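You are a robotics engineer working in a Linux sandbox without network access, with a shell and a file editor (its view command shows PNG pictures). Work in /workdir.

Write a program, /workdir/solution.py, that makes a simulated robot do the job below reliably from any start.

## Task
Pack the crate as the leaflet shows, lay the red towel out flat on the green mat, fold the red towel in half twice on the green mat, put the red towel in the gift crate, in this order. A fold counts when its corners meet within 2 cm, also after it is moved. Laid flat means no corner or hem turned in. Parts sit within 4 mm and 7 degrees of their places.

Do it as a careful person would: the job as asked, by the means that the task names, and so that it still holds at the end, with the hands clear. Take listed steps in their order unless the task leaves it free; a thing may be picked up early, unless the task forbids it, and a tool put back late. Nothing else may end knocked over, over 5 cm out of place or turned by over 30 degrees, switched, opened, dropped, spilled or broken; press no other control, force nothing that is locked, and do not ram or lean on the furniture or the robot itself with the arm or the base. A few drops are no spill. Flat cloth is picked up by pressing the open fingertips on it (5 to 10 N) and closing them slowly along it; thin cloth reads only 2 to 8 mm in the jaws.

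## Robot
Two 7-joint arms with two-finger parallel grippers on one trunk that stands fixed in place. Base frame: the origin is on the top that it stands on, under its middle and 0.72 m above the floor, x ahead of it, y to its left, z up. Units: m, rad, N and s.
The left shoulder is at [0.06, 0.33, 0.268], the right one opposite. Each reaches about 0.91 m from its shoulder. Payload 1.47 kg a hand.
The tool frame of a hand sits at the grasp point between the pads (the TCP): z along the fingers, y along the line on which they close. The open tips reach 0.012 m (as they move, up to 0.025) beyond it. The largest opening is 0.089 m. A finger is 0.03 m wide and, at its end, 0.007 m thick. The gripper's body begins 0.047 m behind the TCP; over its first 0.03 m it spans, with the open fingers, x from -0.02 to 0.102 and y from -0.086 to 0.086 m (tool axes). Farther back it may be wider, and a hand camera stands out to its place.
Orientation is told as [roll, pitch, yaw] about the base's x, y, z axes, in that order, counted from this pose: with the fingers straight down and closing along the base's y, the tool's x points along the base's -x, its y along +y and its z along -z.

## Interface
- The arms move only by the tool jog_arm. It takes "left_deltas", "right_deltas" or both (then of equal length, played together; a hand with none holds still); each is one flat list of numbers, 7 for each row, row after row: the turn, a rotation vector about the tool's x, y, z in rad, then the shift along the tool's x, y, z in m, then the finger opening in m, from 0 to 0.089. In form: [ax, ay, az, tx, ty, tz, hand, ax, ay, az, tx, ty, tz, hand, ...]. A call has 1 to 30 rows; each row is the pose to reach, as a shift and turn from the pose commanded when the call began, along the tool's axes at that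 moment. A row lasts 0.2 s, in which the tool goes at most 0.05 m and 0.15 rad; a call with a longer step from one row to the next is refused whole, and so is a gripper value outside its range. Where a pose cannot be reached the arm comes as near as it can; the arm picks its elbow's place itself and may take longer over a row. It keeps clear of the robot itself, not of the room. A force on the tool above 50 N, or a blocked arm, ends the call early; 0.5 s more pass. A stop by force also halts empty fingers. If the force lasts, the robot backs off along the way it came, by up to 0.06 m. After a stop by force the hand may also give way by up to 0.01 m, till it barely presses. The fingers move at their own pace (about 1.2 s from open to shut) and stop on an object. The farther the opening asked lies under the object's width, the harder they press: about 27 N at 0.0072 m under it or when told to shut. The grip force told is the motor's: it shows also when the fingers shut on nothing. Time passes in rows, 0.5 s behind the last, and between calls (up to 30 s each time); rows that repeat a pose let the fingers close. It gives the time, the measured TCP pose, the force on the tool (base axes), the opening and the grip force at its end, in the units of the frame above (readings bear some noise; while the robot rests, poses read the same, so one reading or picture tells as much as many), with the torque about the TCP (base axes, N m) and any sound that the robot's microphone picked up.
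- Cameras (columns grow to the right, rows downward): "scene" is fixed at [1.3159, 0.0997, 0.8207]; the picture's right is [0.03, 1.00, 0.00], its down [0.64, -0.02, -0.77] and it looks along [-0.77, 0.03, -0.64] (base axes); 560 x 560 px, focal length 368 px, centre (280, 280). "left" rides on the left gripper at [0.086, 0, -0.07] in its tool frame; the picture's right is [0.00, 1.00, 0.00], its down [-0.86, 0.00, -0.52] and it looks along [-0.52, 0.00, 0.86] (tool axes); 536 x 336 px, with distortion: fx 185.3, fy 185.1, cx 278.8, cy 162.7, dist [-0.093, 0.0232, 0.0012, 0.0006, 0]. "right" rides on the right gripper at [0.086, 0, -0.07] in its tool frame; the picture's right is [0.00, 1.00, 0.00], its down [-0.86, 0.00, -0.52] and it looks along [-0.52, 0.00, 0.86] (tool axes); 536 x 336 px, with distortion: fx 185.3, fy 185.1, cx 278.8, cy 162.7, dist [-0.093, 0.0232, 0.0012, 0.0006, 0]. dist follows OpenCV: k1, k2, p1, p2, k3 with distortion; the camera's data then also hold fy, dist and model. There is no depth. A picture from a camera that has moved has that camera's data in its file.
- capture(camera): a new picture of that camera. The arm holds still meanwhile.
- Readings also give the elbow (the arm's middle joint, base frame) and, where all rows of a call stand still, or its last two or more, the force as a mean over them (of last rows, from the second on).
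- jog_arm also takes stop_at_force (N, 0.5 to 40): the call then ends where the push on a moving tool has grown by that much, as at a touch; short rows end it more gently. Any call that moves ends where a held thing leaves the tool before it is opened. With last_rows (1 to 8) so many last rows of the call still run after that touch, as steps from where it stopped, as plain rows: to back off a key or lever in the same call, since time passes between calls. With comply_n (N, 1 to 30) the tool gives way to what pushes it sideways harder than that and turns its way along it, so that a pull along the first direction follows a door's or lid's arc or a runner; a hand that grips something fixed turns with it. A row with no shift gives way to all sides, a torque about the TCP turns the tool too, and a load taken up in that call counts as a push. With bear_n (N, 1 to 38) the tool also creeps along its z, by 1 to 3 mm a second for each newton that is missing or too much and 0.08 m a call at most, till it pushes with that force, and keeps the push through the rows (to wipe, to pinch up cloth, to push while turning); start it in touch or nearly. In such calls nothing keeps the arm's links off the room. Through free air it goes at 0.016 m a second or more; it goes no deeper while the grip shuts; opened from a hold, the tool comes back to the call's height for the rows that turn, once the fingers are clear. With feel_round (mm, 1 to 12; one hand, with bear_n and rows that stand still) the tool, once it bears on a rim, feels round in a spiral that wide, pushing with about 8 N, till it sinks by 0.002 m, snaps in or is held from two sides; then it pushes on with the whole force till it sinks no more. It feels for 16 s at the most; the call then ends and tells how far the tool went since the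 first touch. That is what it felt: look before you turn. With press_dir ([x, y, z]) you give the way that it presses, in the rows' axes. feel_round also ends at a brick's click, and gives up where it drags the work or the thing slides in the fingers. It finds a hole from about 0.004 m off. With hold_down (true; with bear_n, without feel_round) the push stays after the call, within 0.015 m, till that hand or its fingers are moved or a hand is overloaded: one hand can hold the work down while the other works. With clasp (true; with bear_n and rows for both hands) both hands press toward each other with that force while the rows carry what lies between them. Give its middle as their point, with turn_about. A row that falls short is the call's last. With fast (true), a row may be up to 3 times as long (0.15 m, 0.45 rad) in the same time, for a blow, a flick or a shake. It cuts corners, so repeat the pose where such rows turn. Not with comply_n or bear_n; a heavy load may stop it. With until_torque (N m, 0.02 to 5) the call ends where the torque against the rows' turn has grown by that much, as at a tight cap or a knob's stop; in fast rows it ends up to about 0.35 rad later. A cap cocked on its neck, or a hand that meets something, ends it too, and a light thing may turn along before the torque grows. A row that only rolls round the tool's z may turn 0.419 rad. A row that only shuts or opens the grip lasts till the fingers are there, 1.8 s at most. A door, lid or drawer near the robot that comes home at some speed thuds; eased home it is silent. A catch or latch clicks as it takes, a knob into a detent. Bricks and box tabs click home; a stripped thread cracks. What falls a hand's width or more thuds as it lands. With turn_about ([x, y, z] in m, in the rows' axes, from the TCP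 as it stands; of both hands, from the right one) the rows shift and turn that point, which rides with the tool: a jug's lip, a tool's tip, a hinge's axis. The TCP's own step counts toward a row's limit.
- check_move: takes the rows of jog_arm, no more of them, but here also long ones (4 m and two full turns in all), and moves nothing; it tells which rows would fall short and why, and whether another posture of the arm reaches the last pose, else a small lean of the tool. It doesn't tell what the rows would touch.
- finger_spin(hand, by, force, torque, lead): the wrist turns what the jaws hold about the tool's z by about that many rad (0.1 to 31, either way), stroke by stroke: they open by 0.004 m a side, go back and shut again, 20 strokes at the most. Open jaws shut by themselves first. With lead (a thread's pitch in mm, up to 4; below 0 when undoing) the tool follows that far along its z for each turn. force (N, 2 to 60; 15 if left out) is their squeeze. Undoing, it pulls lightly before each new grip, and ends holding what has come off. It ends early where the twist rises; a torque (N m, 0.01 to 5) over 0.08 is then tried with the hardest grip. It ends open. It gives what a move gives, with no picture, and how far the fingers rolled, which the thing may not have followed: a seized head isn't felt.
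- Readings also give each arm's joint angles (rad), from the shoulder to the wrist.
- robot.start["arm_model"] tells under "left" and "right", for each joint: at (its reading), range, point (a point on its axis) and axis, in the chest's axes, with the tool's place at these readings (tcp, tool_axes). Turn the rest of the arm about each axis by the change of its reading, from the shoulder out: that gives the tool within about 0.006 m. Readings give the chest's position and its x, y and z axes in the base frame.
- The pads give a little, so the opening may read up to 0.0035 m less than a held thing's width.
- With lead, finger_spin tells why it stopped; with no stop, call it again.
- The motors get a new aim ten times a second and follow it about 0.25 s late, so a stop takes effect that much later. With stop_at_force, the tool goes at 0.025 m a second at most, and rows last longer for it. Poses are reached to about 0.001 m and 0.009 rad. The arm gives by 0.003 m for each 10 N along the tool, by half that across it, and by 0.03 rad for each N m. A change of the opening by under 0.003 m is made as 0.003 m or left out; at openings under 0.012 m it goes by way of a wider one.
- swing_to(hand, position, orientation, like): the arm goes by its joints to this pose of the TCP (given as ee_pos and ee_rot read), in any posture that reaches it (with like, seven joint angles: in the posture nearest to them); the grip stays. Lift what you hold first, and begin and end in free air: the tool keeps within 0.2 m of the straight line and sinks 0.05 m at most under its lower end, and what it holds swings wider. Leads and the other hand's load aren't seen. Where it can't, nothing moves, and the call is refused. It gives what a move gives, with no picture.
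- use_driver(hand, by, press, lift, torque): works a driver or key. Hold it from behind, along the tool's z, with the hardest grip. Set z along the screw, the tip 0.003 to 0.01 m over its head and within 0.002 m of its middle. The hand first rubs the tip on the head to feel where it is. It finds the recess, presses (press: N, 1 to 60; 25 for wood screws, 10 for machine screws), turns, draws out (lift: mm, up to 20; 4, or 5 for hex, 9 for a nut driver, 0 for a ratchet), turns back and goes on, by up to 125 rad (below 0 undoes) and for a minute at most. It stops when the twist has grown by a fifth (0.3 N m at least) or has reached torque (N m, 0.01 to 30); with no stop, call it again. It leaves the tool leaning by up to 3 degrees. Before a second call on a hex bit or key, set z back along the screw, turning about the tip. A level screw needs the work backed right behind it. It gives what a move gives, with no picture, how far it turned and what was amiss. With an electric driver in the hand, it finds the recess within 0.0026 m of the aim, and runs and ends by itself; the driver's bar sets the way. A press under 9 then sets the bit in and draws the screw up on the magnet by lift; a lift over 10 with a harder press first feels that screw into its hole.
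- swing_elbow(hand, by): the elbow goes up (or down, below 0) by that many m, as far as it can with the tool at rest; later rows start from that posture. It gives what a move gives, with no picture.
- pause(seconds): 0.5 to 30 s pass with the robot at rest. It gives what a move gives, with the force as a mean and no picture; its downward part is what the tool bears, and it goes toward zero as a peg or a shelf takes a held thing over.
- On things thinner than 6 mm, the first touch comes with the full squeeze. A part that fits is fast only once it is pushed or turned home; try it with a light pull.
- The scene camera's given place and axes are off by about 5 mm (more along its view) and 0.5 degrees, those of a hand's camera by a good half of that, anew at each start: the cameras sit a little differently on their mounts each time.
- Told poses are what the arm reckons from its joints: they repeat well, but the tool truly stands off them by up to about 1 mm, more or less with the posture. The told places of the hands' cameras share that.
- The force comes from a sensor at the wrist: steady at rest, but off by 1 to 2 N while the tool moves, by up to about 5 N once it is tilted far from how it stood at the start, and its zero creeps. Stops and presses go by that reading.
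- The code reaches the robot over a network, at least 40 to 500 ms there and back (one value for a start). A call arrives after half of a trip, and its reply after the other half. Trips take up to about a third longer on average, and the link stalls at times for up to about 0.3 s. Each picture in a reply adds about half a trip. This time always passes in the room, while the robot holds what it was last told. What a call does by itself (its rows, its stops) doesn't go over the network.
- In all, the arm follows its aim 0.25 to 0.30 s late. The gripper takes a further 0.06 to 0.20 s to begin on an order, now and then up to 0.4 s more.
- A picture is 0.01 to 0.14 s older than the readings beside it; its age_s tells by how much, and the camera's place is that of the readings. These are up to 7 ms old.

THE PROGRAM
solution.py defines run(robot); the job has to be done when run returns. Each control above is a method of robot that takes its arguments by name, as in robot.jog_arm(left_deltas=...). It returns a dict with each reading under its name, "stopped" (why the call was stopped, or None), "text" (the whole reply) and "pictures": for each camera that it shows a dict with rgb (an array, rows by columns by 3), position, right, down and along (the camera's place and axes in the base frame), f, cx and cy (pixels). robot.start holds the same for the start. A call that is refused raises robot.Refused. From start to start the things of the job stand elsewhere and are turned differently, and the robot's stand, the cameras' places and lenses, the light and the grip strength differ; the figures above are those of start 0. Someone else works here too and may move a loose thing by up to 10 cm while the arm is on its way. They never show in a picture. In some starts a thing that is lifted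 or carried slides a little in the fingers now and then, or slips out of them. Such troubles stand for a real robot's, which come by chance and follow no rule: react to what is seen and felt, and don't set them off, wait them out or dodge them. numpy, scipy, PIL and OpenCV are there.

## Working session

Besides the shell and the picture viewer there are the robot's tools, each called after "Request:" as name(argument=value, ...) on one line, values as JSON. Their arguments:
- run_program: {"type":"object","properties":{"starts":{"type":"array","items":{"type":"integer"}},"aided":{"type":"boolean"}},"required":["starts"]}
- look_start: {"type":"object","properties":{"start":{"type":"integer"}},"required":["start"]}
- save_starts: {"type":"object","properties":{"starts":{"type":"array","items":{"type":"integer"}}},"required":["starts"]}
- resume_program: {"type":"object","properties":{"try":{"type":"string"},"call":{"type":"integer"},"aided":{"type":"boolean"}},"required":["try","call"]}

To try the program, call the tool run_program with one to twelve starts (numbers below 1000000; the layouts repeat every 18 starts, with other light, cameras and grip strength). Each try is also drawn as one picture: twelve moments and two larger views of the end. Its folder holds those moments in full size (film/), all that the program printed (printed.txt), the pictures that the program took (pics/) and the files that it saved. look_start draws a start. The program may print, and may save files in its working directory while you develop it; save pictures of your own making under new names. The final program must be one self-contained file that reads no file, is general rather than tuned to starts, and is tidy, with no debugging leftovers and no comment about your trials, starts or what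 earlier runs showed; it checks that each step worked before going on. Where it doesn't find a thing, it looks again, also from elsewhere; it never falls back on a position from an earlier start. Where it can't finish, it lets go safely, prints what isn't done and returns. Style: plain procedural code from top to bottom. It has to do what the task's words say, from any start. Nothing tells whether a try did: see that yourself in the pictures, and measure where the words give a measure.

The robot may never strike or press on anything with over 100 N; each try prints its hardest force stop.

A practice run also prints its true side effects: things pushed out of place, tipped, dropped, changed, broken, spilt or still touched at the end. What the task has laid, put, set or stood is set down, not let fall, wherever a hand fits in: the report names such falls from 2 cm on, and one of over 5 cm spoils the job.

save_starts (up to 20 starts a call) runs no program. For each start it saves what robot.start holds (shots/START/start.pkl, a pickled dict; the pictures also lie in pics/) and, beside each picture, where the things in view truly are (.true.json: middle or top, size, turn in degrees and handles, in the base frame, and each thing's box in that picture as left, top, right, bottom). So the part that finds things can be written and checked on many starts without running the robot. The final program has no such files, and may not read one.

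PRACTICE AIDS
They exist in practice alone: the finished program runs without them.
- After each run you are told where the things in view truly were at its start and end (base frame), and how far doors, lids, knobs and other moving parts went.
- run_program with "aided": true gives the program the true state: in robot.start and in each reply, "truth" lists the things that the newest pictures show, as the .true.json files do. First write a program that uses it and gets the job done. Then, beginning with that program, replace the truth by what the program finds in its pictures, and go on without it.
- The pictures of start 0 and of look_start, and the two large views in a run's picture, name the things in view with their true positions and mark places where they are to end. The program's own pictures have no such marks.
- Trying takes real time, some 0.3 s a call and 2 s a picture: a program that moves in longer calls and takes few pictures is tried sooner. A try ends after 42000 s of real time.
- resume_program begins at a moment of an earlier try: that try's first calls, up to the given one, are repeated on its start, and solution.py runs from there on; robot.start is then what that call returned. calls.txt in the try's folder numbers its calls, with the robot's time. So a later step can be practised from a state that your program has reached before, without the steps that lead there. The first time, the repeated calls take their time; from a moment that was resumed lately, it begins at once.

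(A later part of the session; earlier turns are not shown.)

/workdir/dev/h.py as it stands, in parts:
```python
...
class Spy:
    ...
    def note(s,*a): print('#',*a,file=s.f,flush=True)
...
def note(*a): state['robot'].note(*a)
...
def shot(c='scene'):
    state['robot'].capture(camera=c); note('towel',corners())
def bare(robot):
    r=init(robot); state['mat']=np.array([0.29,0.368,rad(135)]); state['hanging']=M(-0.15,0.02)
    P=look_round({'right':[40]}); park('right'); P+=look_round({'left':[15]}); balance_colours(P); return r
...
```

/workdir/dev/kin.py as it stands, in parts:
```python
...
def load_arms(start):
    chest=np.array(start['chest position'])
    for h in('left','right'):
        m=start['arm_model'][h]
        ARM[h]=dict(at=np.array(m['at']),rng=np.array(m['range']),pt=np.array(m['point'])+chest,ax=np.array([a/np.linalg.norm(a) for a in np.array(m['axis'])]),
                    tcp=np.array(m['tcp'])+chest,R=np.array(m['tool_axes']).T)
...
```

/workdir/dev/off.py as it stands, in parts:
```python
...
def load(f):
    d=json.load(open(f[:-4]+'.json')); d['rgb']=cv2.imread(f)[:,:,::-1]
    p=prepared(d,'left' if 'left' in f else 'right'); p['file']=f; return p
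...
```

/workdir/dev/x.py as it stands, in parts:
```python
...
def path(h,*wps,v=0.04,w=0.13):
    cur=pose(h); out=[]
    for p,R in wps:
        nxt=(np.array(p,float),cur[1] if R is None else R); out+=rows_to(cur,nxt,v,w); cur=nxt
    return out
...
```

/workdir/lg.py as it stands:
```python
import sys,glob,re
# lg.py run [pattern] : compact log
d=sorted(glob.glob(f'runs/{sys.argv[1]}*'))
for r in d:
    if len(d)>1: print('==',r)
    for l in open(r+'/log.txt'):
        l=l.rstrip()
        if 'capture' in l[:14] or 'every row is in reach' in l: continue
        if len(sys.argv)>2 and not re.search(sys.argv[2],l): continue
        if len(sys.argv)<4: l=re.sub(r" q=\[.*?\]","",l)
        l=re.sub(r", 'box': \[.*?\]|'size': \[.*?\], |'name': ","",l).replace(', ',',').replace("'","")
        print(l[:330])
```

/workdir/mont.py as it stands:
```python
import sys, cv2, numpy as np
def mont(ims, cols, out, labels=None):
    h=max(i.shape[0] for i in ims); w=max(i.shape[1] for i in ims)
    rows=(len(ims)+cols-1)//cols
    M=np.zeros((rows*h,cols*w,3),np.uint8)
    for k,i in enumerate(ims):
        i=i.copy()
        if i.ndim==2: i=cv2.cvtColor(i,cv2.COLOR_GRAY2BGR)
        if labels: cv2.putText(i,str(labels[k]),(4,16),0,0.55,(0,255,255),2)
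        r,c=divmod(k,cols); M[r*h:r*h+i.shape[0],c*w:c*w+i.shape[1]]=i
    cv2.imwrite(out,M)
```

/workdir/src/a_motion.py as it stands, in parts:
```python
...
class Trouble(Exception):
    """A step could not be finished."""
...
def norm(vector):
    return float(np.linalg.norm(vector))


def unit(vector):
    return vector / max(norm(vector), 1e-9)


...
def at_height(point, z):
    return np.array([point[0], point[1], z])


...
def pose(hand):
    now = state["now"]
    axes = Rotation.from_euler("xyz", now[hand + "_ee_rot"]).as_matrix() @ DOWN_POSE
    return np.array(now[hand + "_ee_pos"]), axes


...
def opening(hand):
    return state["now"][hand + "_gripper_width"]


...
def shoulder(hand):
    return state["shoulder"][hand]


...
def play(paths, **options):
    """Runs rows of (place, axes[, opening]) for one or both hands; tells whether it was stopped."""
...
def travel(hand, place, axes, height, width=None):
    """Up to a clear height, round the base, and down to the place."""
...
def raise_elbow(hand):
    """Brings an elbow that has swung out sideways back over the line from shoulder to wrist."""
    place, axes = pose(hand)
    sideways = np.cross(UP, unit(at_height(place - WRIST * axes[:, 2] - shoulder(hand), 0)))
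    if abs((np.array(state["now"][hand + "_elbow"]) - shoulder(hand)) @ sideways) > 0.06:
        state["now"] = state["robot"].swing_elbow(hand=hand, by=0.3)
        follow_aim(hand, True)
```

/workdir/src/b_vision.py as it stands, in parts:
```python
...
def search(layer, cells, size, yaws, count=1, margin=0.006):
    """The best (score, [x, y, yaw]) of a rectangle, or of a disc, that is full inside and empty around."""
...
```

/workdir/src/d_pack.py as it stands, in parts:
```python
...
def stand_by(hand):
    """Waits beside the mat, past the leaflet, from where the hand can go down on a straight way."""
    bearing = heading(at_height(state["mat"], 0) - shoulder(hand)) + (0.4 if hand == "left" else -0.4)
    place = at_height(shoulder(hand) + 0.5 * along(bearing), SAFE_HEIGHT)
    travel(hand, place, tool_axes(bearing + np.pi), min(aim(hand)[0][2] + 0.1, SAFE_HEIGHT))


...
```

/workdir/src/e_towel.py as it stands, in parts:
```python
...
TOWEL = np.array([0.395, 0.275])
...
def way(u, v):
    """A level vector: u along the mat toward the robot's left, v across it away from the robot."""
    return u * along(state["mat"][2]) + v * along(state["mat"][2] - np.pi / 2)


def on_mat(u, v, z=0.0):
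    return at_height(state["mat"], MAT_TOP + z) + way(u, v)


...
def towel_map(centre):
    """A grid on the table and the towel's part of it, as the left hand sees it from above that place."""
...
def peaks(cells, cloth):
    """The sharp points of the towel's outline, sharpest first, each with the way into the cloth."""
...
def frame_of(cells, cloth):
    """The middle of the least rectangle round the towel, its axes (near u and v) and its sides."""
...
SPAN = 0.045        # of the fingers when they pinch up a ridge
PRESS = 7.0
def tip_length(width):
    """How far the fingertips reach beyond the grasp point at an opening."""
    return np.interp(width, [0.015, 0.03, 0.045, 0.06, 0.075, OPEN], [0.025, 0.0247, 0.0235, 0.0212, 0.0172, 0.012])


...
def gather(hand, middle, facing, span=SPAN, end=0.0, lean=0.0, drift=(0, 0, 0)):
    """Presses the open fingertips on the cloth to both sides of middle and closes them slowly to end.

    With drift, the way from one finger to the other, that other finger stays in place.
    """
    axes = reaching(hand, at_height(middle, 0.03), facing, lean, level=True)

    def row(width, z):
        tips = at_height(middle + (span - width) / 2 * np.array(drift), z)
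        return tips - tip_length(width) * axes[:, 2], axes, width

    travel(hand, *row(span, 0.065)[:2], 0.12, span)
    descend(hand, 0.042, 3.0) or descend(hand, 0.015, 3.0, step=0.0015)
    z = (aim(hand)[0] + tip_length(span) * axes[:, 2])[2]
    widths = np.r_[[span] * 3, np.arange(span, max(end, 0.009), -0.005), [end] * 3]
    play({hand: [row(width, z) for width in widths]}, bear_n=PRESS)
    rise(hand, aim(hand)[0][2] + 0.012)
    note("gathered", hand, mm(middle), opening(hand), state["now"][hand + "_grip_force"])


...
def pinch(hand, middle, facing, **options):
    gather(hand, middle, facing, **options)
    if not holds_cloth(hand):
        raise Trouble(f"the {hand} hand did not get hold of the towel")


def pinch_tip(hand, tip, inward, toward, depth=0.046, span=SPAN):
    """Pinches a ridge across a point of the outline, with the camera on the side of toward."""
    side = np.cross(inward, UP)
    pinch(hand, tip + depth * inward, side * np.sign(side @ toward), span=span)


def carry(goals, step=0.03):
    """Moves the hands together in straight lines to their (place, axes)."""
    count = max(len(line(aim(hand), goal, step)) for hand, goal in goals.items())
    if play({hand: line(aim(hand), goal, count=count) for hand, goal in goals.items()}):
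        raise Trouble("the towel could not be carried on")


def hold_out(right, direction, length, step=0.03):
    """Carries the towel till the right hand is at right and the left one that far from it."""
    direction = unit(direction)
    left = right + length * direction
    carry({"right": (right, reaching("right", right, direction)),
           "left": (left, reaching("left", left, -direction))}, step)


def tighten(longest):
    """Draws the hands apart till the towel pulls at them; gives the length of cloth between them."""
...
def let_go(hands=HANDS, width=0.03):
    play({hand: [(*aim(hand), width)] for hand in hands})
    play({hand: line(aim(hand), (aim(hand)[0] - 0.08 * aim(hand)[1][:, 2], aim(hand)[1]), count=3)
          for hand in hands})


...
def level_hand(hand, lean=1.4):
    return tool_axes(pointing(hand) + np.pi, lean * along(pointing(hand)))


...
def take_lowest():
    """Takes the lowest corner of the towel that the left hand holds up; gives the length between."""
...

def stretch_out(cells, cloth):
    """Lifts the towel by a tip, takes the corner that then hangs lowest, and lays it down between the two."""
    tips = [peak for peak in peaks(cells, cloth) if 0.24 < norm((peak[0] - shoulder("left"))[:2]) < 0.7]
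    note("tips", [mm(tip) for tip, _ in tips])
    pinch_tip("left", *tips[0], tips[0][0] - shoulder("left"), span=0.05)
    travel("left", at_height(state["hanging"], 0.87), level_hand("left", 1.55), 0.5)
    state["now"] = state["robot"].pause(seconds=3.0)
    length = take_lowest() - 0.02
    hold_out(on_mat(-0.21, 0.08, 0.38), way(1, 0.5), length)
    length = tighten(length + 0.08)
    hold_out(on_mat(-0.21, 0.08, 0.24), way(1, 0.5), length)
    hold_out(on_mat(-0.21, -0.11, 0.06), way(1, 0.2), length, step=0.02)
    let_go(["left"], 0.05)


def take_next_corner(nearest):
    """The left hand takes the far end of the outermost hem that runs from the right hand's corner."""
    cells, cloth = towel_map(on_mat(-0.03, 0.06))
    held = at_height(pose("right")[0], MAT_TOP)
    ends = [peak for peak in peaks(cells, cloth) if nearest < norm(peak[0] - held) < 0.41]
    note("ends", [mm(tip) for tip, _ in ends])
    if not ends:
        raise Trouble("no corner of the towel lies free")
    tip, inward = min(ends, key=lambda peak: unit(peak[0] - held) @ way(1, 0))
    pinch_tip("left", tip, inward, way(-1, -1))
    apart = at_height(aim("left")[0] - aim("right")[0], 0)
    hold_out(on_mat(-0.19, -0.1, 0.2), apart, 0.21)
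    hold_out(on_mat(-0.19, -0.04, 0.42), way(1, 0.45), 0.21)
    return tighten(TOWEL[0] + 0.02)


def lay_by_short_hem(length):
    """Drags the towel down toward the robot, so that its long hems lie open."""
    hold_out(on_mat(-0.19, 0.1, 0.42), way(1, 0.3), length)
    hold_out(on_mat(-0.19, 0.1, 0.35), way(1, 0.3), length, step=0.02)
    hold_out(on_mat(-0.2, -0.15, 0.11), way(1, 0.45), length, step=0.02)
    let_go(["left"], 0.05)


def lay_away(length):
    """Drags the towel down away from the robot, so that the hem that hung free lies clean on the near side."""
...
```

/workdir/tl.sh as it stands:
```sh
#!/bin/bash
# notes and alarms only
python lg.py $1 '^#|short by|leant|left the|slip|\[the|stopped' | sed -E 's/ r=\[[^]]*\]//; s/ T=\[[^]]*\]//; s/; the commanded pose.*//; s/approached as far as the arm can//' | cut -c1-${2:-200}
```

View /workdir/viz/a.png

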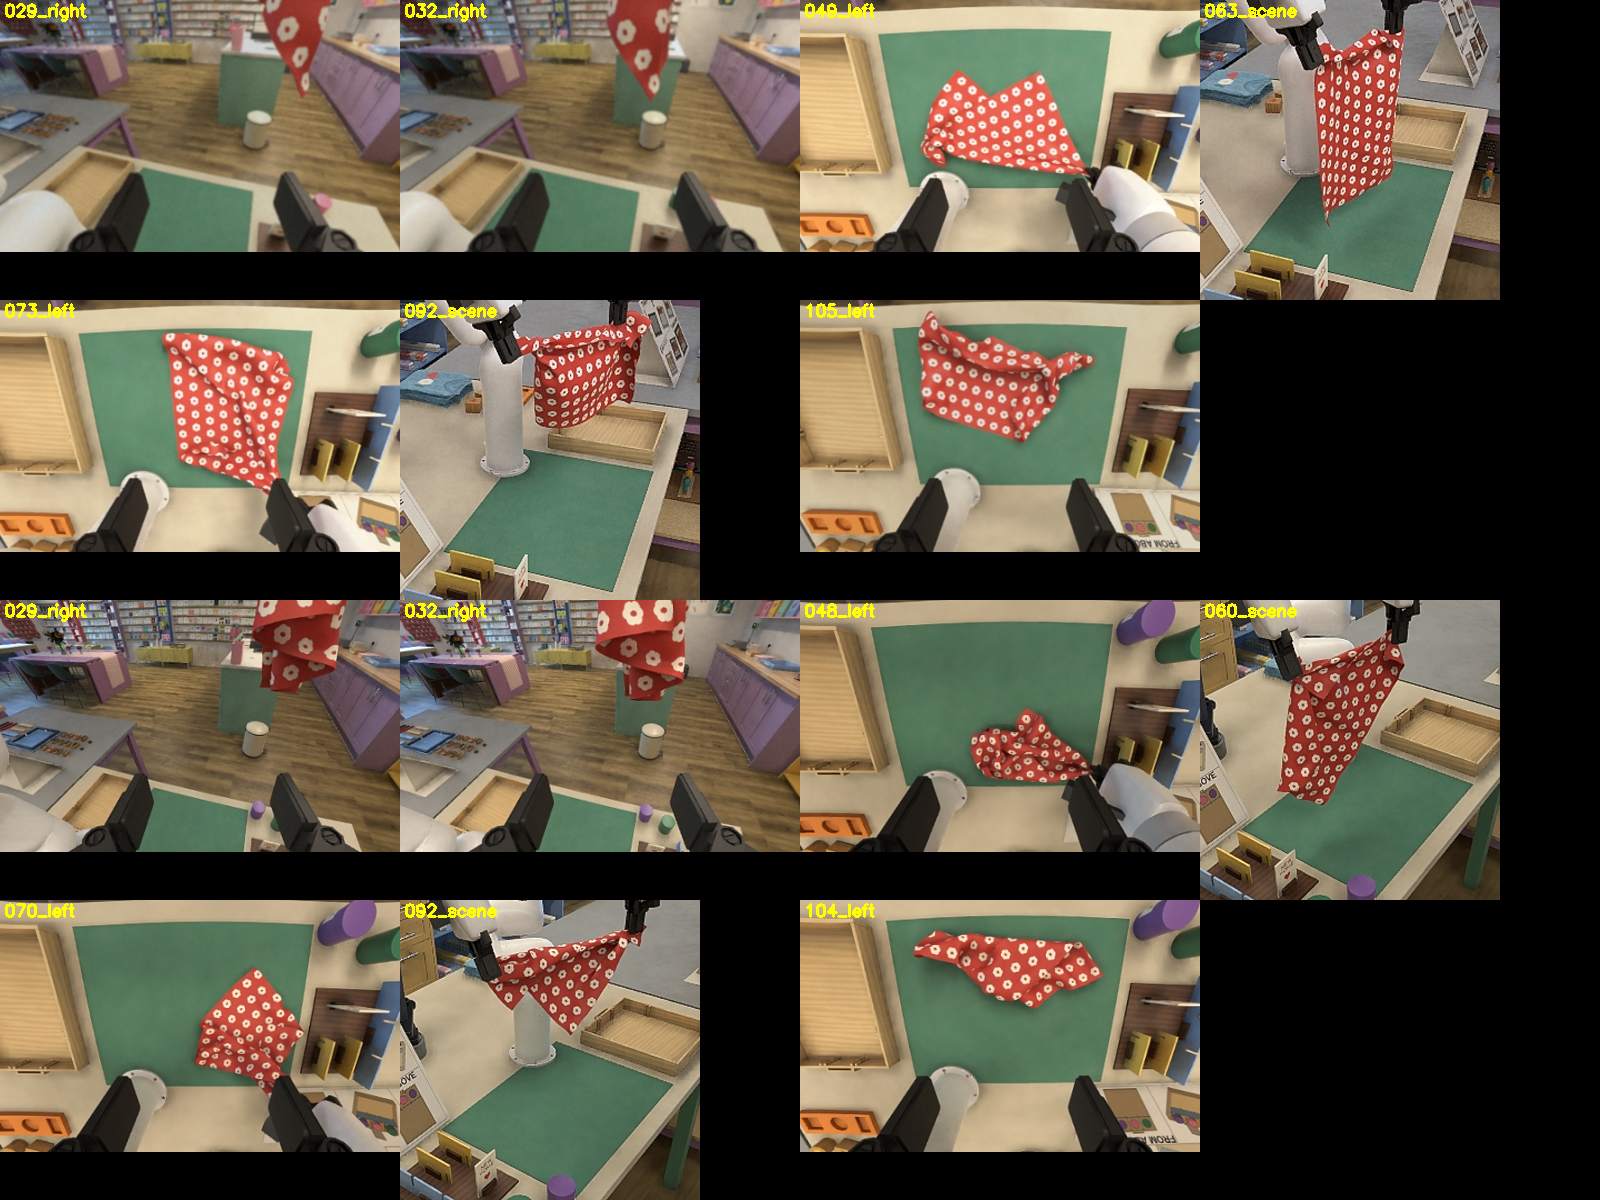

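```bash
cd /workdir && grep -E '^7[2-8] .* r n' runs/054_start2/log.txt | sed -E 's/ T=\[[^]]*\]//' | cut -c1-250; grep -h leaflet -r shots/2/pics/*scene*.true.json | head -0; python - <<'EOF'
import json,glob,pickle,numpy as np
for s in range(18):
    for f in glob.glob(f'/workdir/shots/{s}/pics/*scene*.true.json'):
        d=json.load(open(f)); d=d if isinstance(d,list) else d['things']
        for t in d:
            if 'leaflet' in t['name']: print(s,{k:v for k,v in t.items() if k not in('name','box')})
m=pickle.load(open('/workdir/shots/0/start.pkl','rb'))['arm_model']['right']
print({k:m[k] for k in m})
EOF
ls runs/054_start2/film
```

```text
72 jog_a t=157.2 (7) r n=5 p=[0.3111, 0.1487, 0.3233] r=[0.003, 0.002, -1.213] F=[-0.5, 0.5, 0.3] w=0.0025 g=4.2 q=[0.09, 0.57, 1.39, 1.47, -0.56, 1.55, -0.47]  
73 jog_a t=158.7 (5) r n=4 p=[0.3106, 0.149, 0.2472] r=[0.002, 0.0, -1.211] F=[-0.4, 0.2, 0.4] w=0.0025 g=4.1 q=[0.04, 0.61, 1.35, 1.67, -0.6, 1.36, -0.44]  
74 jog_a t=162.1 (13) r n=13 p=[0.4588, 0.2977, 0.1029] r=[0.342, 0.202, -1.083] F=[-0.2, 0.7, 0.1] w=0.0025 g=3.4 q=[0.43, 1.08, 0.95, 1.26, -1.07, 0.85, -0.52]  
75 jog_a t=163.4 (5) r n=3 p=[0.4547, 0.291, 0.0686] r=[0.314, 0.171, -1.049] F=[-0.3, 0.4, 0.3] w=0.0025 g=3.9 q=[0.43, 1.14, 0.95, 1.27, -1.11, 0.86, -0.55]  ['the right forearm leant on something, up to 30 N']
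76 jog_a t=165.0 (6) r n=1 p=[0.4542, 0.291, 0.0679] r=[0.314, 0.171, -1.051] F=[-0.3, 0.4, 0.4] w=0.0499 g=0.1 q=[0.43, 1.14, 0.95, 1.27, -1.11, 0.86, -0.54]  ['the right forearm leant on something, up to 30 N']
77 jog_a t=166.5 (2) r n=3 p=[0.4375, 0.2668, 0.1385] r=[0.305, 0.173, -1.05] F=[-0.5, 0.4, -0.2] w=0.0499 g=0.1 q=[0.32, 0.96, 1.03, 1.42, -1.02, 0.92, -0.54]  ['the right forearm leant on something, up to 29 N']
78 jog_a t=170.0 (2) r n=13 p=[0.3887, 0.0464, 0.3385] r=[-0.002, 0.0, -2.29] F=[-0.2, -0.1, 0.5] w=0.0499 g=0.1 q=[-0.35, 0.27, 1.38, 1.63, -0.26, 1.46, 0.2]  
0 {'centre': [0.383, -0.143, 0.133], 'size': [0.42, 0.193, 0.265], 'yaw': 133.0, 'tilt': 0, 'foot_top_z': [0.0, 0.265]}
1 {'centre': [0.364, -0.171, 0.133], 'size': [0.42, 0.193, 0.265], 'yaw': 135.0, 'tilt': 0, 'foot_top_z': [0.0, 0.265]}
2 {'centre': [0.38, -0.133, 0.133], 'size': [0.42, 0.193, 0.265], 'yaw': 132.0, 'tilt': 0, 'foot_top_z': [0.0, 0.265]}
3 {'centre': [0.363, -0.118, 0.133], 'size': [0.42, 0.193, 0.265], 'yaw': 138.0, 'tilt': 0, 'foot_top_z': [0.0, 0.265]}
4 {'centre': [0.378, -0.112, 0.133], 'size': [0.42, 0.193, 0.265], 'yaw': 135.0, 'tilt': 0, 'foot_top_z': [0.0, 0.265]}
5 {'centre': [0.391, -0.132, 0.133], 'size': [0.42, 0.193, 0.265], 'yaw': 136.0, 'tilt': 0, 'foot_top_z': [0.0, 0.265]}
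6 {'centre': [0.354, -0.123, 0.133], 'size': [0.42, 0.193, 0.265], 'yaw': 142.0, 'tilt': 0, 'foot_top_z': [0.0, 0.265]}
7 {'centre': [0.432, -0.325, 0.136], 'size': [0.42, 0.193, 0.265], 'yaw': 89.0, 'tilt': 2, 'foot_top_z': [0.0, 0.272]}
8 {'centre': [0.374, -0.138, 0.133], 'size': [0.42, 0.193, 0.265], 'yaw': 139.0, 'tilt': 0, 'foot_top_z': [0.0, 0.265]}
9 {'centre': [0.344, -0.117, 0.133], 'size': [0.42, 0.193, 0.265], 'yaw': 139.0, 'tilt': 0, 'foot_top_z': [0.0, 0.265]}
10 {'centre': [0.331, -0.102, 0.133], 'size': [0.42, 0.193, 0.265], 'yaw': 136.0, 'tilt': 0, 'foot_top_z': [0.0, 0.265]}
12 {'centre': [0.379, -0.135, 0.133], 'size': [0.42, 0.193, 0.265], 'yaw': 139.0, 'tilt': 0, 'foot_top_z': [0.0, 0.265]}
13 {'centre': [0.409, -0.148, 0.133], 'size': [0.42, 0.193, 0.265], 'yaw': 136.0, 'tilt': 0, 'foot_top_z': [0.0, 0.265]}
15 {'centre': [0.378, -0.153, 0.133], 'size': [0.42, 0.193, 0.265], 'yaw': 140.0, 'tilt': 0, 'foot_top_z': [0.0, 0.265]}
16 {'centre': [0.41, -0.147, 0.133], 'size': [0.42, 0.193, 0.265], 'yaw': 136.0, 'tilt': 0, 'foot_top_z': [0.0, 0.265]}
17 {'centre': [0.383, -0.15, 0.133], 'size': [0.42, 0.193, 0.265], 'yaw': 137.0, 'tilt': 0, 'foot_top_z': [0.0, 0.265]}
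{'at': [-0.87127, -0.31503, 0.54053, 2.10504, 0.16546, 1.31161, 2.74313], 'range': [[-3.05433, 3.05433], [-2.02458, 2.05949], [-3.05433, 3.05433], [-0.05236, 3.15905], [-3.05433, 3.05433], [-1.65806, 3.10669], [-3.05433, 3.05433]], 'point': [[0.06, -0.33, 0.0], [0.06, -0.33, 0.0], [0.0016, -0.2605, 0.2786], [0.0498, -0.2759, 0.2926], [0.3783, -0.3992, 0.279], [0.3783, -0.3992, 0.279], [0.4485, -0.4285, 0.182]], 'axis': [[0.0, 0.0, 1.0], [0.7652, 0.6438, 0.0], [-0.1995, 0.2371, 0.9508], [0.3411, 0.9264, -0.1594], [0.8922, -0.3724, -0.2555], [0.3852, 0.9228, -0.0001], [0.0007, -0.0004, -1.0]], 'slides': [False, False, False, False, False, False, False], 'tcp': [0.4486, -0.4286, 0.0322], 'tool_axes': [[-1.0, -0.0031, -0.0007], [-0.0031, 1.0, -0.0004], [0.0007, -0.0004, -1.0]]}
00_0s.png
01_13s.png
02_31s.png
03_46s.png
04_61s.png
05_82s.png
06_94s.png
07_106s.png
08_121s.png
09_142s.png
10_165s.png
11_177s.png
```

```bash
cd /workdir && cat > dev/leaf.py <<'EOF'
import sys; sys.path.insert(0,'/workdir')
import json,glob,pickle,re,numpy as np
from dev import kin
st=pickle.load(open('/workdir/shots/0/start.pkl','rb')); kin.load_arms(st)
LEAF={}
for s in range(18):
    for f in glob.glob(f'/workdir/shots/{s}/pics/*scene*.true.json'):
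        d=json.load(open(f)); d=d if isinstance(d,list) else d['things']
        for t in d:
            if 'leaflet' in t['name']:
                y=np.radians(t['yaw']); a=np.array([np.cos(y),np.sin(y),0]); n=np.array([np.sin(y),-np.cos(y),0])
                LEAF[s]=np.array([t['centre'][0],t['centre'][1],0.265])-0.09*n+np.linspace(-.21,.21,43)[:,None]*a
def skeleton(q,h='right'):
    t,R,P,A=kin.fk(h,q); W=P[4]; E=P[3]; f=A[4]*np.sign(A[4]@(W-E)); F=W-f*((W-E)@f)
    return P[0],P[2],E,F,W,t
def clear(q,s):
    S,B,E,F,W,t=skeleton(q); out=[]
    for a,b in ((S,B),(F,W)):
        pts=a+np.linspace(0,1,35)[:,None]*(b-a); out.append(np.linalg.norm(pts[:,None]-LEAF[s],axis=-1).min())
    return np.round(out,3)
if __name__=='__main__':
    rows=[]
    for f in sorted(glob.glob('/workdir/runs/*/log.txt')):
        s=int(f.split('start')[1].split('/')[0])%18
        if s not in LEAF or s==7: continue
        for l in open(f):
            m=re.search(r' r n=\d+ p=(\[[^]]*\]).* q=(\[[^]]*\])',l)
            if m: rows.append((clear(eval(m[2]),s)[1],clear(eval(m[2]),s)[0],f[14:24],l.split()[0],'right forearm leant' in l or 'right upper' in l,m[2]))
    rows.sort()
    seen=set()
    for r in rows[:120]:
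        if (r[2],r[4]) not in seen: seen.add((r[2],r[4])); print(r)
    print(np.round(skeleton([0.43,1.14,0,1.27,0,0.86,0]),3))
EOF
python dev/leaf.py | sed 's/np.float64//g'
```

```text
((0.04), (0.279), '029_start2', '25', True, '[1.45, 0.06, -0.46, 2.56, -0.06, -1.24, 0.06]')
((0.075), (0.119), '016_start1', '1', False, '[-0.37, 1.56, 2.4, 1.84, -1.52, 2.21, -3.06]')
((0.082), (0.133), '016_start9', '3', False, '[-0.28, 1.59, 2.42, 1.89, -1.53, 2.23, -3.05]')
((0.094), (0.274), '026_start0', '14', False, '[1.65, 0.01, -0.91, 2.46, -0.42, -0.77, 0.27]')
((0.095), (0.28), '029_start2', '19', False, '[1.54, -0.34, -0.6, 2.71, -0.1, -0.66, -0.13]')
((0.096), (0.28), '028_start2', '66', False, '[1.27, -0.31, -0.4, 2.71, -0.23, -0.67, 0.04]')
((0.097), (0.279), '028_start4', '94', False, '[2.17, 0.99, -1.3, 2.06, 1.32, 0.84, -2.16]')
((0.099), (0.274), '027_start0', '20', False, '[1.62, -0.39, -0.64, 2.72, 0.0, -0.65, -0.24]')
((0.101), (0.273), '029_start0', '26', False, '[1.5, 0.14, -0.7, 2.38, -0.22, -1.28, 0.24]')
((0.106), (0.149), '016_start3', '1', False, '[-0.3, 1.5, 2.33, 1.76, -1.54, 2.15, -3.06]')
((0.111), (0.083), '026_start0', '20', True, '[1.11, 1.29, -0.16, 0.49, -0.13, -0.03, 0.29]')
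((0.115), (0.28), '054_start2', '25', False, '[1.59, -0.21, -0.65, 2.52, -0.13, -0.85, -0.04]')
((0.115), (0.289), '030_start4', '26', False, '[1.07, -0.15, -0.26, 2.5, -0.33, -0.77, 0.2]')
((0.116), (0.117), '049_start4', '10', False, '[-1.75, -1.24, 2.17, 0.97, 0.93, 1.31, 1.4]')
((0.121), (0.121), '043_start4', '6', False, '[-1.74, -1.23, 2.17, 0.93, 0.93, 1.34, 1.43]')
((0.122), (0.122), '047_start4', '15', False, '[-1.75, -1.22, 2.17, 0.96, 0.93, 1.34, 1.4]')
((0.122), (0.258), '028_start0', '92', False, '[0.89, 0.36, 0.09, 2.16, -0.27, 0.33, -1.14]')
((0.123), (0.122), '046_start4', '6', False, '[-1.75, -1.22, 2.16, 0.96, 0.93, 1.34, 1.41]')
((0.124), (0.265), '038_start4', '32', False, '[-1.31, -0.73, 2.26, 1.91, 0.75, 0.87, 0.56]')
((0.125), (0.262), '036_start4', '12', False, '[-1.62, -0.57, 2.6, 1.97, 0.43, 0.72, -1.65]')
((0.128), (0.28), '030_start2', '25', False, '[1.47, -0.02, -0.52, 2.36, -0.13, -0.83, 0.08]')
((0.129), (0.286), '035_start4', '9', False, '[-1.31, -0.32, 2.46, 2.11, 0.27, 0.81, 0.2]')
((0.135), (0.137), '034_start4', '11', False, '[-1.85, -1.14, 2.62, 0.94, 0.52, 1.16, -0.4]')
((0.137), (0.247), '030_start0', '32', False, '[0.28, 0.5, 0.74, 2.1, -0.86, 0.49, -0.71]')
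((0.14), (0.243), '039_start4', '25', False, '[-1.39, -0.86, 2.33, 1.69, 0.74, 0.93, -0.14]')
((0.143), (0.248), '040_start4', '5', False, '[-1.35, -0.85, 2.31, 1.7, 0.75, 0.95, 0.05]')
((0.146), (0.243), '042_start4', '18', False, '[-1.35, -0.89, 2.3, 1.65, 0.41, 0.96, 0.1]')
((0.149), (0.124), '054_start2', '75', True, '[0.43, 1.14, 0.95, 1.27, -1.11, 0.86, -0.55]')
((0.156), (0.255), '033_start4', '11', False, '[0.08, 0.62, 1.13, 2.02, -0.89, 0.83, -0.67]')
[[ 0.06  -0.33   0.268]
 [ 0.302 -0.219  0.39 ]
 [ 0.322 -0.21   0.342]
 [ 0.374 -0.186  0.394]
 [ 0.582 -0.09   0.139]
 [ 0.622 -0.072 -0.115]]
```

```bash
cd /workdir && python - <<'EOF'
import sys; sys.path.insert(0,'/workdir')
from dev.leaf import *
from dev.h import toM
import cv2
for q,s in (([0.43,1.14,0.95,1.27,-1.11,0.86,-0.55],2),([0.43,1.08,0.95,1.26,-1.07,0.85,-0.52],2),([-1.75,-1.24,2.17,0.97,0.93,1.31,1.4],4),([1.11,1.29,-0.16,0.49,-0.13,-0.03,0.29],0)):
    print(np.round([toM(p) for p in skeleton(q)],3).tolist(),'leaf',np.round([toM(LEAF[s][0]),toM(LEAF[s][-1])],3).tolist())
a=cv2.imread('runs/054_start2/film/10_165s.png')[:,120:520]; b=cv2.imread('runs/049_start4/pics/204_scene.png')[60:460,:400]
cv2.imwrite('viz/a.png',cv2.resize(np.hstack([a,b]),None,fx=1.4,fy=1.4))
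EOF
```

```text
[[-0.331, -0.656, 0.265], [-0.424, -0.407, 0.387], [-0.388, -0.38, 0.359], [-0.427, -0.328, 0.402], [-0.237, -0.075, 0.272], [-0.167, 0.061, 0.064]] leaf [[-0.623, -0.391, 0.262], [-0.203, -0.37, 0.262]]
[[-0.331, -0.656, 0.265], [-0.421, -0.414, 0.403], [-0.386, -0.385, 0.376], [-0.424, -0.337, 0.423], [-0.239, -0.075, 0.305], [-0.168, 0.072, 0.105]] leaf [[-0.623, -0.391, 0.262], [-0.203, -0.37, 0.262]]
[[-0.331, -0.656, 0.265], [-0.173, -0.428, 0.36], [-0.203, -0.396, 0.332], [-0.144, -0.373, 0.376], [-0.202, -0.047, 0.288], [-0.217, 0.027, 0.042]] leaf [[-0.612, -0.367, 0.262], [-0.192, -0.367, 0.262]]
[[-0.331, -0.656, 0.265], [-0.241, -0.389, 0.346], [-0.244, -0.373, 0.296], [-0.229, -0.361, 0.371], [-0.147, -0.036, 0.302], [-0.061, 0.206, 0.331]] leaf [[-0.634, -0.393, 0.262], [-0.214, -0.378, 0.262]]
```

View /workdir/viz/a.png

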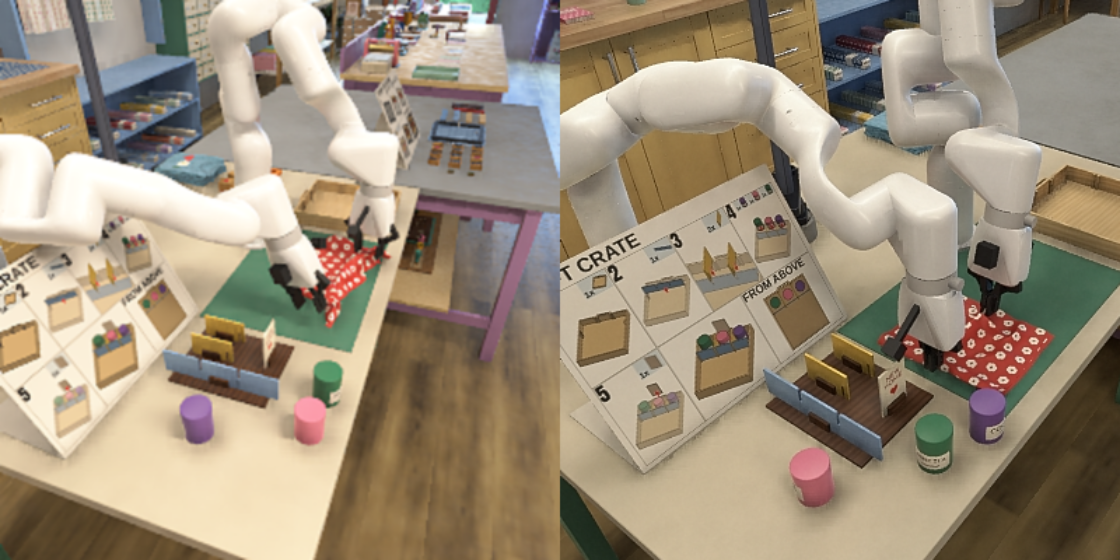

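```bash
cd /workdir && python - <<'EOF'
p='src/e_towel.py'; s=open(p).read()
s=s.replace('''    play({hand: [row(width, z) for width in widths]}, bear_n=PRESS)
''','''    for _ in range(3):
        if not play({hand: [row(width, z) for width in widths]}, bear_n=PRESS):
            break
        widths = widths[(widths < opening(hand) - 0.003) | (widths == end)]
        z = (aim(hand)[0] + tip_length(opening(hand)) * axes[:, 2])[2]
''')
s=s.replace('''def pinch_tip(hand, tip, inward, toward, depth=0.046, span=SPAN):
    """Pinches a ridge across a point of the outline, with the camera on the side of toward."""
    side = np.cross(inward, UP)
    pinch(hand, tip + depth * inward, side * np.sign(side @ toward), span=span)
''','''def pinch_tip(tip, inward, toward):
    """The left hand pinches a ridge across a point of the outline, its camera on the side of toward."""
    side = np.cross(inward, UP)
    pinch("left", tip + 0.042 * inward, side * np.sign(side @ toward), span=0.05)


def pinch_hem(right, left, inward):
    """Each hand pinches a ridge along the hem, just inside its corner; both then lift it a little."""
    hem = unit(left - right)
    inward = np.cross(hem, UP) * np.sign(np.cross(hem, UP) @ inward)
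    pinch("left", left - 0.028 * hem + 0.04 * inward, -hem)
    pinch("right", right + 0.028 * hem + 0.04 * inward, hem)
    length = norm(aim("left")[0] - aim("right")[0]) - 0.015
    hold_out(at_height(aim("right")[0], 0.14), hem, length)
    return length
''')
s=s.replace('''        raise Trouble("the towel could not be carried on")
''','''        raise Trouble("the towel could not be carried on")
    for hand in goals:
        raise_elbow(hand)
''')
a=s.index('def stretch_out')
s=s[:a]+'''def stretch_out(cells, cloth):
    """Lifts the towel by a tip, takes the corner that then hangs lowest, and lays it down between the two."""
    middle = cells[cloth].mean(0)
    tips = [peak for peak in peaks(cells, cloth) if 0.24 < norm((peak[0] - shoulder("left"))[:2]) < 0.7]
    tip, inward = max(tips, key=lambda peak: norm(peak[0] - middle))
    pinch_tip(tip, inward, tip - shoulder("left"))
    travel("left", at_height(state["hanging"], 0.87), level_hand("left", 1.55), 0.5)
    state["now"] = state["robot"].pause(seconds=3.0)
    length = take_lowest() - 0.02
    hold_out(on_mat(-0.21, 0.08, 0.38), way(1, 0.5), length)
    length = tighten(length + 0.08)
    hold_out(on_mat(-0.21, 0.08, 0.24), way(1, 0.5), length)
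    hold_out(on_mat(-0.21, -0.11, 0.06), way(1, 0.2), length, step=0.02)
    let_go(["left"], 0.05)
    return length


def hem_end(found, corner, shortest):
    """The far end of the hem that runs from a corner along the towel's right side."""
    ends = [peak for peak in found if shortest < norm(peak[0] - corner) < 0.41]
    note("ends", mm(corner), [mm(tip) for tip, _ in ends])
    if not ends:
        raise Trouble("no corner of the towel lies free")
    return min(ends, key=lambda peak: unit(peak[0] - corner) @ way(1, 0))


def take_outer_hem():
    """The left hand takes the end of the outermost hem from the right hand's corner, as nothing can lie over it."""
    held = at_height(pose("right")[0], MAT_TOP)
    pinch_tip(*hem_end(peaks(*towel_map(on_mat(-0.03, 0.06))), held, 0.19), way(-1, -1))
    hem = at_height(aim("left")[0] - aim("right")[0], 0)
    hold_out(on_mat(-0.19, -0.1, 0.2), hem, norm(hem))
    hold_out(on_mat(-0.19, -0.04, 0.42), way(1, 0.45), norm(hem))
    return tighten(TOWEL[0] + 0.02)


def change_to_long_hem(length):
    """Drags the towel down by its short hem, toward the robot, and takes the long hem that then lies open."""
    hold_out(on_mat(-0.2, 0.15, 0.42), way(1, 0.2), length)
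    hold_out(on_mat(-0.2, 0.15, 0.36), way(1, 0.2), length, step=0.02)
    hold_out(on_mat(-0.16, -0.13, 0.13), way(1, 0.45), length, step=0.02)
    hold_out(on_mat(-0.15, -0.17, 0.06), way(1, 0.7), length, step=0.02)
    let_go(["left"], 0.05)
    carry({"right": (on_mat(-0.15, -0.195, 0.032), aim("right")[1])}, 0.015)
    let_go(["right"], 0.05)
    found = peaks(*towel_map(on_mat(-0.03, 0.04)))
    near = min((tip for tip, _ in found), key=lambda tip: norm(tip - on_mat(-0.16, -0.2)))
    length = pinch_hem(near, hem_end(found, near, 0.24)[0], way(1, 0))
    hold_out(on_mat(-0.17, -0.14, 0.32), way(0.3, 1), length)
    hold_out(on_mat(-0.17, -0.14, 0.32), way(1, 0.45), length)
    return tighten(TOWEL[0] + 0.02)


def lay_away(length):
    """Drags the towel down away from the robot, so that the hem that hung free lies clean on the near side."""
    hold_out(on_mat(-0.17, -0.14, 0.32), way(1, 0.45), length)
    hold_out(on_mat(-0.17, -0.14, 0.24), way(1, 0.45), length, step=0.02)
    hold_out(on_mat(-0.17, 0.04, 0.1), way(1, 0.4), length, step=0.02)
    hold_out(on_mat(-0.17, 0.04, 0.055), way(1, 0.35), length, step=0.02)
    let_go(width=0.05)
    stand_by("right")


def lay_flat(cells, cloth):
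    """Takes the near long hem and drags the towel flat on the mat without turning it over."""
    found = [tip for tip, _ in peaks(cells, cloth)]
    right, left = (min(found, key=lambda tip: tip @ way(side, 1.2)) for side in (1, -1.6))
    note("hem", mm(right), mm(left), norm(left - right))
    if abs(norm(left - right) - TOWEL[0]) > 0.06:
        raise Trouble("no long hem of the towel lies free")
    length = pinch_hem(right, left, way(0, 1))
    hold_out(on_mat(-0.175, 0.05, 0.3), way(1, 0.1), length)
    length = tighten(TOWEL[0])
    shot()
    hold_out(on_mat(-0.175, 0.19, 0.3), way(1, 0), length)
    hold_out(on_mat(-0.175, 0.19, 0.225), way(1, 0), length, step=0.02)
    hold_out(on_mat(-0.175, 0.0, 0.08), way(1, 0), length, step=0.02)
    hold_out(on_mat(-0.175, -0.07, 0.034), way(1, 0), length, step=0.01)
    shot()
    let_go(width=0.05)
    stand_by("right")
'''
open(p,'w').write(s)
EOF
cat > solution.py <<'EOF'
import sys; sys.path.insert(0,'/workdir')
from dev.h import *
@guarded
def run(robot):
    r=bare(robot)
    stretch_out(*towel_map(on_mat(0,0.03)))
    length=take_outer_hem(); shot()
    if length<0.3:
        length=change_to_long_hem(length); shot()
    lay_away(length)
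    lay_flat(*towel_map(on_mat(0,0.05)))
    m=towel_map(on_mat(0,0.04)); f=frame_of(*m); note('flat',mm(f[0]),f[2],m[1].sum()*4e-6/f[2].prod())
EOF
cat > multi.py <<'EOF'
# multi.py run cols skip-regex: one row block per start; only left/scene pictures after the survey
import sys,glob,cv2,os,numpy as np
from mont import mont
if os.path.exists("viz/a.png"): os.remove("viz/a.png")
cols=int(sys.argv[2]); first=int(sys.argv[3]); ims=[];labs=[]; W=int(sys.argv[4]) if len(sys.argv)>4 else 230
for d in sorted(glob.glob(f'runs/{sys.argv[1]}*')):
    f=[x for x in sorted(glob.glob(d+'/pics/*.png')) if 'right' not in x and not x.endswith(('000_left.png','000_scene.png'))][first:][-cols:]
    for x in f:
        a=cv2.imread(x); ims.append(cv2.resize(a[110:360,160:440] if 'scene' in x else a[10:260,140:420],(W,W*25//28),interpolation=cv2.INTER_AREA)); labs.append(d.split('start')[1]+':'+os.path.basename(x)[:3])
    ims+=[np.zeros((10,10,3),np.uint8)]*(cols-len(f)); labs+=['']*(cols-len(f))
mont(ims,cols,'viz/a.png',labs)
EOF
python -c "import solution"
```

```text
(no output)
```

Request:
run_program(starts=[2,4,5], aided=true)

```text
start 2: the program ran to its end; ended at 75 s after 37 calls; force stops 0; side effects: gc towel is still touched; picture: runs/055_start2/film.png
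truly, at the start (base frame, m): long divider middle [0.544, 0.056, 0.031], turned -135.0 degrees; short divider middle [0.47, 0.067, 0.031], turned -135.0 degrees; short divider middle [0.428, 0.11, 0.031], turned -135.0 degrees; greeting board middle [0.527, 0.166, 0.049], turned 135.0 degrees; tea tin middle [0.655, 0.223, 0.035], turned 138.0 degrees; candle tin middle [0.712, 0.157, 0.031], turned -137.0 degrees; cocoa tin middle [0.63, -0.013, 0.033], turned -48.0 degrees; red towel middle [0.321, 0.337, 0.024], its own corners [[0.337, 0.36, 0.01], [0.214, 0.341, 0.004], [0.396, 0.326, 0.04], [0.473, 0.302, 0.004]], 24% lying open; green mat top [0.29, 0.368, 0.003], turned 135.0 degrees; gift crate top [0.064, 0.686, 0.005], turned 135.0 degrees; gift crate leaflet middle [0.38, -0.133, 0.133], turned 132.0 degrees
truly, at the end (base frame, m): long divider middle [0.544, 0.056, 0.031], turned -135.0 degrees; short divider middle [0.47, 0.067, 0.031], turned -135.0 degrees; short divider middle [0.428, 0.11, 0.031], turned -135.0 degrees; greeting board middle [0.527, 0.166, 0.049], turned 135.0 degrees; tea tin middle [0.655, 0.223, 0.035], turned 138.0 degrees; candle tin middle [0.712, 0.157, 0.031], turned -137.0 degrees; cocoa tin middle [0.63, -0.013, 0.033], turned -48.0 degrees; red towel middle [0.327, 0.472, 0.041], its own corners [[0.404, 0.598, 0.001], [0.411, 0.335, 0.008], [0.295, 0.399, 0.004], [0.244, 0.497, 0.088]], 31% lying open; green mat top [0.29, 0.368, 0.003], turned 135.0 degrees; gift crate top [0.064, 0.686, 0.005], turned 135.0 degrees; gift crate middle [0.032, 0.654, 0.021], turned 135.0 degrees; gift crate leaflet middle [0.38, -0.133, 0.133], turned 132.0 degrees

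start 4: the program ran to its end; ended at 123 s after 52 calls; force stops 0; side effects: gc towel is still touched; picture: runs/055_start4/film.png
truly, at the start (base frame, m): long divider middle [0.544, 0.056, 0.031], turned -135.0 degrees; short divider middle [0.47, 0.067, 0.031], turned -135.0 degrees; short divider middle [0.428, 0.11, 0.031], turned -135.0 degrees; greeting board middle [0.527, 0.166, 0.049], turned 135.0 degrees; tea tin middle [0.633, 0.214, 0.035], turned 68.0 degrees; candle tin middle [0.66, 0.045, 0.031], turned -8.0 degrees; cocoa tin middle [0.594, 0.297, 0.033], turned 142.0 degrees; red towel middle [0.341, 0.31, 0.024], its own corners [[0.371, 0.285, 0.006], [0.25, 0.334, 0.004], [0.396, 0.256, 0.041], [0.481, 0.24, 0.004]], 23% lying open; green mat top [0.29, 0.368, 0.003], turned 135.0 degrees; gift crate top [0.064, 0.686, 0.005], turned 135.0 degrees; gift crate leaflet middle [0.378, -0.112, 0.133], turned 135.0 degrees
truly, at the end (base frame, m): long divider middle [0.544, 0.056, 0.031], turned -135.0 degrees; short divider middle [0.47, 0.067, 0.031], turned -135.0 degrees; short divider middle [0.428, 0.11, 0.031], turned -135.0 degrees; greeting board middle [0.527, 0.166, 0.049], turned 135.0 degrees; tea tin middle [0.633, 0.214, 0.035], turned 68.0 degrees; candle tin middle [0.66, 0.045, 0.031], turned -8.0 degrees; cocoa tin middle [0.594, 0.297, 0.033], turned 142.0 degrees; red towel middle [0.319, 0.248, 0.075], its own corners [[0.348, 0.174, 0.035], [0.351, 0.103, 0.116], [0.419, 0.322, 0.004], [0.25, 0.332, 0.042]], 25% lying open; green mat top [0.29, 0.368, 0.003], turned 135.0 degrees; gift crate top [0.064, 0.686, 0.005], turned 135.0 degrees; gift crate leaflet middle [0.378, -0.112,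 0.133], turned 135.0 degrees

start 5: the program ran to its end; ended at 235 s after 102 calls; force stops 0; side effects: none; picture: runs/055_start5/film.png
truly, at the start (base frame, m): long divider middle [0.544, 0.056, 0.031], turned -135.0 degrees; short divider middle [0.47, 0.067, 0.031], turned -135.0 degrees; short divider middle [0.428, 0.11, 0.031], turned -135.0 degrees; greeting board middle [0.527, 0.166, 0.049], turned 135.0 degrees; tea tin middle [0.586, -0.022, 0.035], turned -142.0 degrees; candle tin middle [0.58, 0.261, 0.031], turned -117.0 degrees; cocoa tin middle [0.718, 0.091, 0.033], turned 60.0 degrees; red towel middle [0.299, 0.305, 0.024], its own corners [[0.327, 0.315, 0.004], [0.226, 0.309, 0.004], [0.358, 0.266, 0.037], [0.448, 0.267, 0.004]], 23% lying open; green mat top [0.29, 0.368, 0.003], turned 135.0 degrees; gift crate leaflet middle [0.391, -0.132, 0.133], turned 136.0 degrees
truly, at the end (base frame, m): long divider middle [0.544, 0.056, 0.031], turned -135.0 degrees; short divider middle [0.47, 0.067, 0.031], turned -135.0 degrees; short divider middle [0.428, 0.11, 0.031], turned -135.0 degrees; greeting board middle [0.527, 0.166, 0.049], turned 135.0 degrees; tea tin middle [0.586, -0.022, 0.035], turned -142.0 degrees; candle tin middle [0.58, 0.261, 0.031], turned -117.0 degrees; cocoa tin middle [0.718, 0.091, 0.033], turned 60.0 degrees; red towel middle [0.301, 0.378, 0.008], its own corners [[0.243, 0.598, 0.018], [0.515, 0.322, 0.004], [0.377, 0.202, 0.004], [0.188, 0.421, 0.008]], 75% lying open; green mat top [0.29, 0.368, 0.003], turned 135.0 degrees; gift crate top [0.064, 0.686, 0.005], turned 135.0 degrees; gift crate leaflet middle [0.391, -0.132, 0.133], turned 136.0 degrees
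```

```bash
cd /workdir && for s in 2 4 5; do echo == $s; ./tl.sh 055_start$s 170 | grep -v 'as much as\|# towel'; done; python multi.py 055 8 1 200
```

```text
== 2
# map ((-39,28,7) (35,-73,1) (-105,45,37) (-176,83,1),0.24,0.069)
11 jog_a t=24.4 (9) l n=19 p=[0.4378,0.3106,0.03] F=[-0.3,0.4,1.6] w=0.0499 g=0.2 {stop_at_force: 3.0} ["stopped in row 12 (left hand): the force on the tool changed by a
# gathered left (-144,64,2) 0.0037 21.9
# lowest (-175,78,567) 0.30526223669494407 ((-210,-26,630) (-178,85,558) (-215,-33,720) (-197,-20,858),0.11,0.901)
# taut 0.3349285707595866 ((68,273,139) (-217,103,335) (-40,139,240) (105,212,328),0.21,0.378)
37 jog_a t=75.2 (14) l n=17 p=[0.268,0.4807,0.1366] F=[-0.4,1.7,0.4] w=0.004 g=22.1  [stopped in row 11 (right hand): the held thing left the tool
37 jog_a t=75.2 (14) r n=17 p=[0.4153,0.1962,0.1374] F=[-0.6,0.0,0.4] w=0.0 g=17.2  [stopped in row 11 (right hand): the held thing left the tool
# FAILED Trouble(the towel could not be carried on) [(run,6),(stretch_out,1107),(hold_out,1010),(carry,1001)]
== 4
# map ((-116,-1,3) (4,-52,1) (-154,-4,38) (-226,45,1),0.23,0.06)
12 jog_a t=27.7 (8) l n=18 p=[0.4476,0.2747,0.0323] F=[0.0,-0.2,0.3] w=0.0502 g=0.0 {stop_at_force: 3.0} ["stopped in row 9 (left hand): the force on the tool changed by 
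# gathered left (-177,46,2) 0.004 6.2
# lowest (-201,0,586) 0.28575967346005987 ((-209,-22,632) (-176,76,553) (-151,-35,740) (-182,-18,852),0.12,0.902)
# taut 0.3336377765320767 ((-63,114,283) (-249,102,292) (-45,171,180) (83,198,354),0.21,0.398)
# map ((-71,-54,1) (-271,-78,4) (-62,91,1) (48,-64,36),0.44,0.075)
# ends (-212,-109,0) [(73,-12,2),(-55,94,2),(86,-104,2)]
49 jog_a t=109.1 (13) l n=18 p=[0.3709,0.3615,0.0271] F=[-0.3,-0.3,1.4] w=0.0495 g=0.1 {stop_at_force: 3.0} ["stopped in row 12 (left hand): the force on the tool changed
# gathered left (-61,52,2) 0.0017 8.1
52 jog_a t=122.9 (11) l n=8 p=[0.3623,0.3832,0.1963] F=[0.3,0.1,0.0] w=0.0 g=0.1  [stopped in row 8 (left hand): the held thing left the tool
52 jog_a t=122.9 (11) r n=8 p=[0.3547,0.1619,0.1987] F=[0.0,0.1,0.0] w=0.0023 g=28.3  [stopped in row 8 (left hand): the held thing left the tool
# FAILED Trouble(the towel could not be carried on) [(run,7),(take_outer_hem,1126),(hold_out,1010),(carry,1001)]
== 5
# map ((-64,-11,1) (4,-87,1) (-120,-24,34) (-183,40,1),0.23,0.061)
11 jog_a t=26.9 (11) l n=18 p=[0.4082,0.2785,0.0292] F=[-0.4,-0.1,1.3] w=0.0502 g=0.6 {stop_at_force: 3.0} ["stopped in row 12 (left hand): the force on the tool changed 
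# gathered left (-146,20,2) 0.002 28.1
# lowest (-206,-24,578) 0.29697355567794237 ((-184,89,624) (-202,11,550) (-141,-35,713) (-187,52,806),0.12,0.894)
# taut 0.2864995709478089 ((-127,194,189) (-247,81,341) (-40,189,217) (-25,226,287),0.2,0.42)
# map ((-131,97,1) (-222,-140,37) (-59,62,1) (4,16,3),0.41,0.086)
# ends (-211,-109,0) [(-132,94,2),(85,-83,2),(53,44,2)]
41 jog_a t=99.4 (15) l n=19 p=[0.408,0.3459,0.0279] F=[-0.6,-0.3,1.1] w=0.0502 g=0.2 {stop_at_force: 3.0} ["stopped in row 12 (left hand): the force on the tool changed b
# gathered left (-99,68,2) 0.0023 3.2
# taut 0.3180912882258254 ((80,88,370) (-231,-53,380) (-204,-2,160) (109,76,170),0.1,0.435)
# map ((86,198,10) (-193,86,6) (-173,-146,1) (132,-10,1),0.61,0.042)
# hem (-173,-148,2) (140,-22,2) 0.3369332278063418
73 jog_a t=164.2 (6) l n=18 p=[0.2202,0.4472,0.0322] F=[1.0,-0.6,1.4] w=0.0455 g=1.0 {stop_at_force: 3.0} ["stopped in row 9 (left hand): the force on the tool changed by
# gathered left (99,5,2) 0.0023 7.1
78 jog_a t=184.6 (12) r n=18 p=[0.3342,0.1823,0.0286] F=[-0.3,-0.1,1.0] w=0.0452 g=0.0 {stop_at_force: 3.0} ["stopped in row 12 (right hand): the force on the tool change
# gathered right (-162,-100,2) 0.0026 8.1
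# taut 0.3422310232781868 ((204,93,65) (-174,71,74) (-190,45,264) (165,88,220),0.1,0.291)
# map ((196,129,15) (-192,127,1) (-179,-56,1) (110,-35,5),0.75,0.036)
# flat (1,28,0) [0.3853 0.2237] 0.9794035133835466
```

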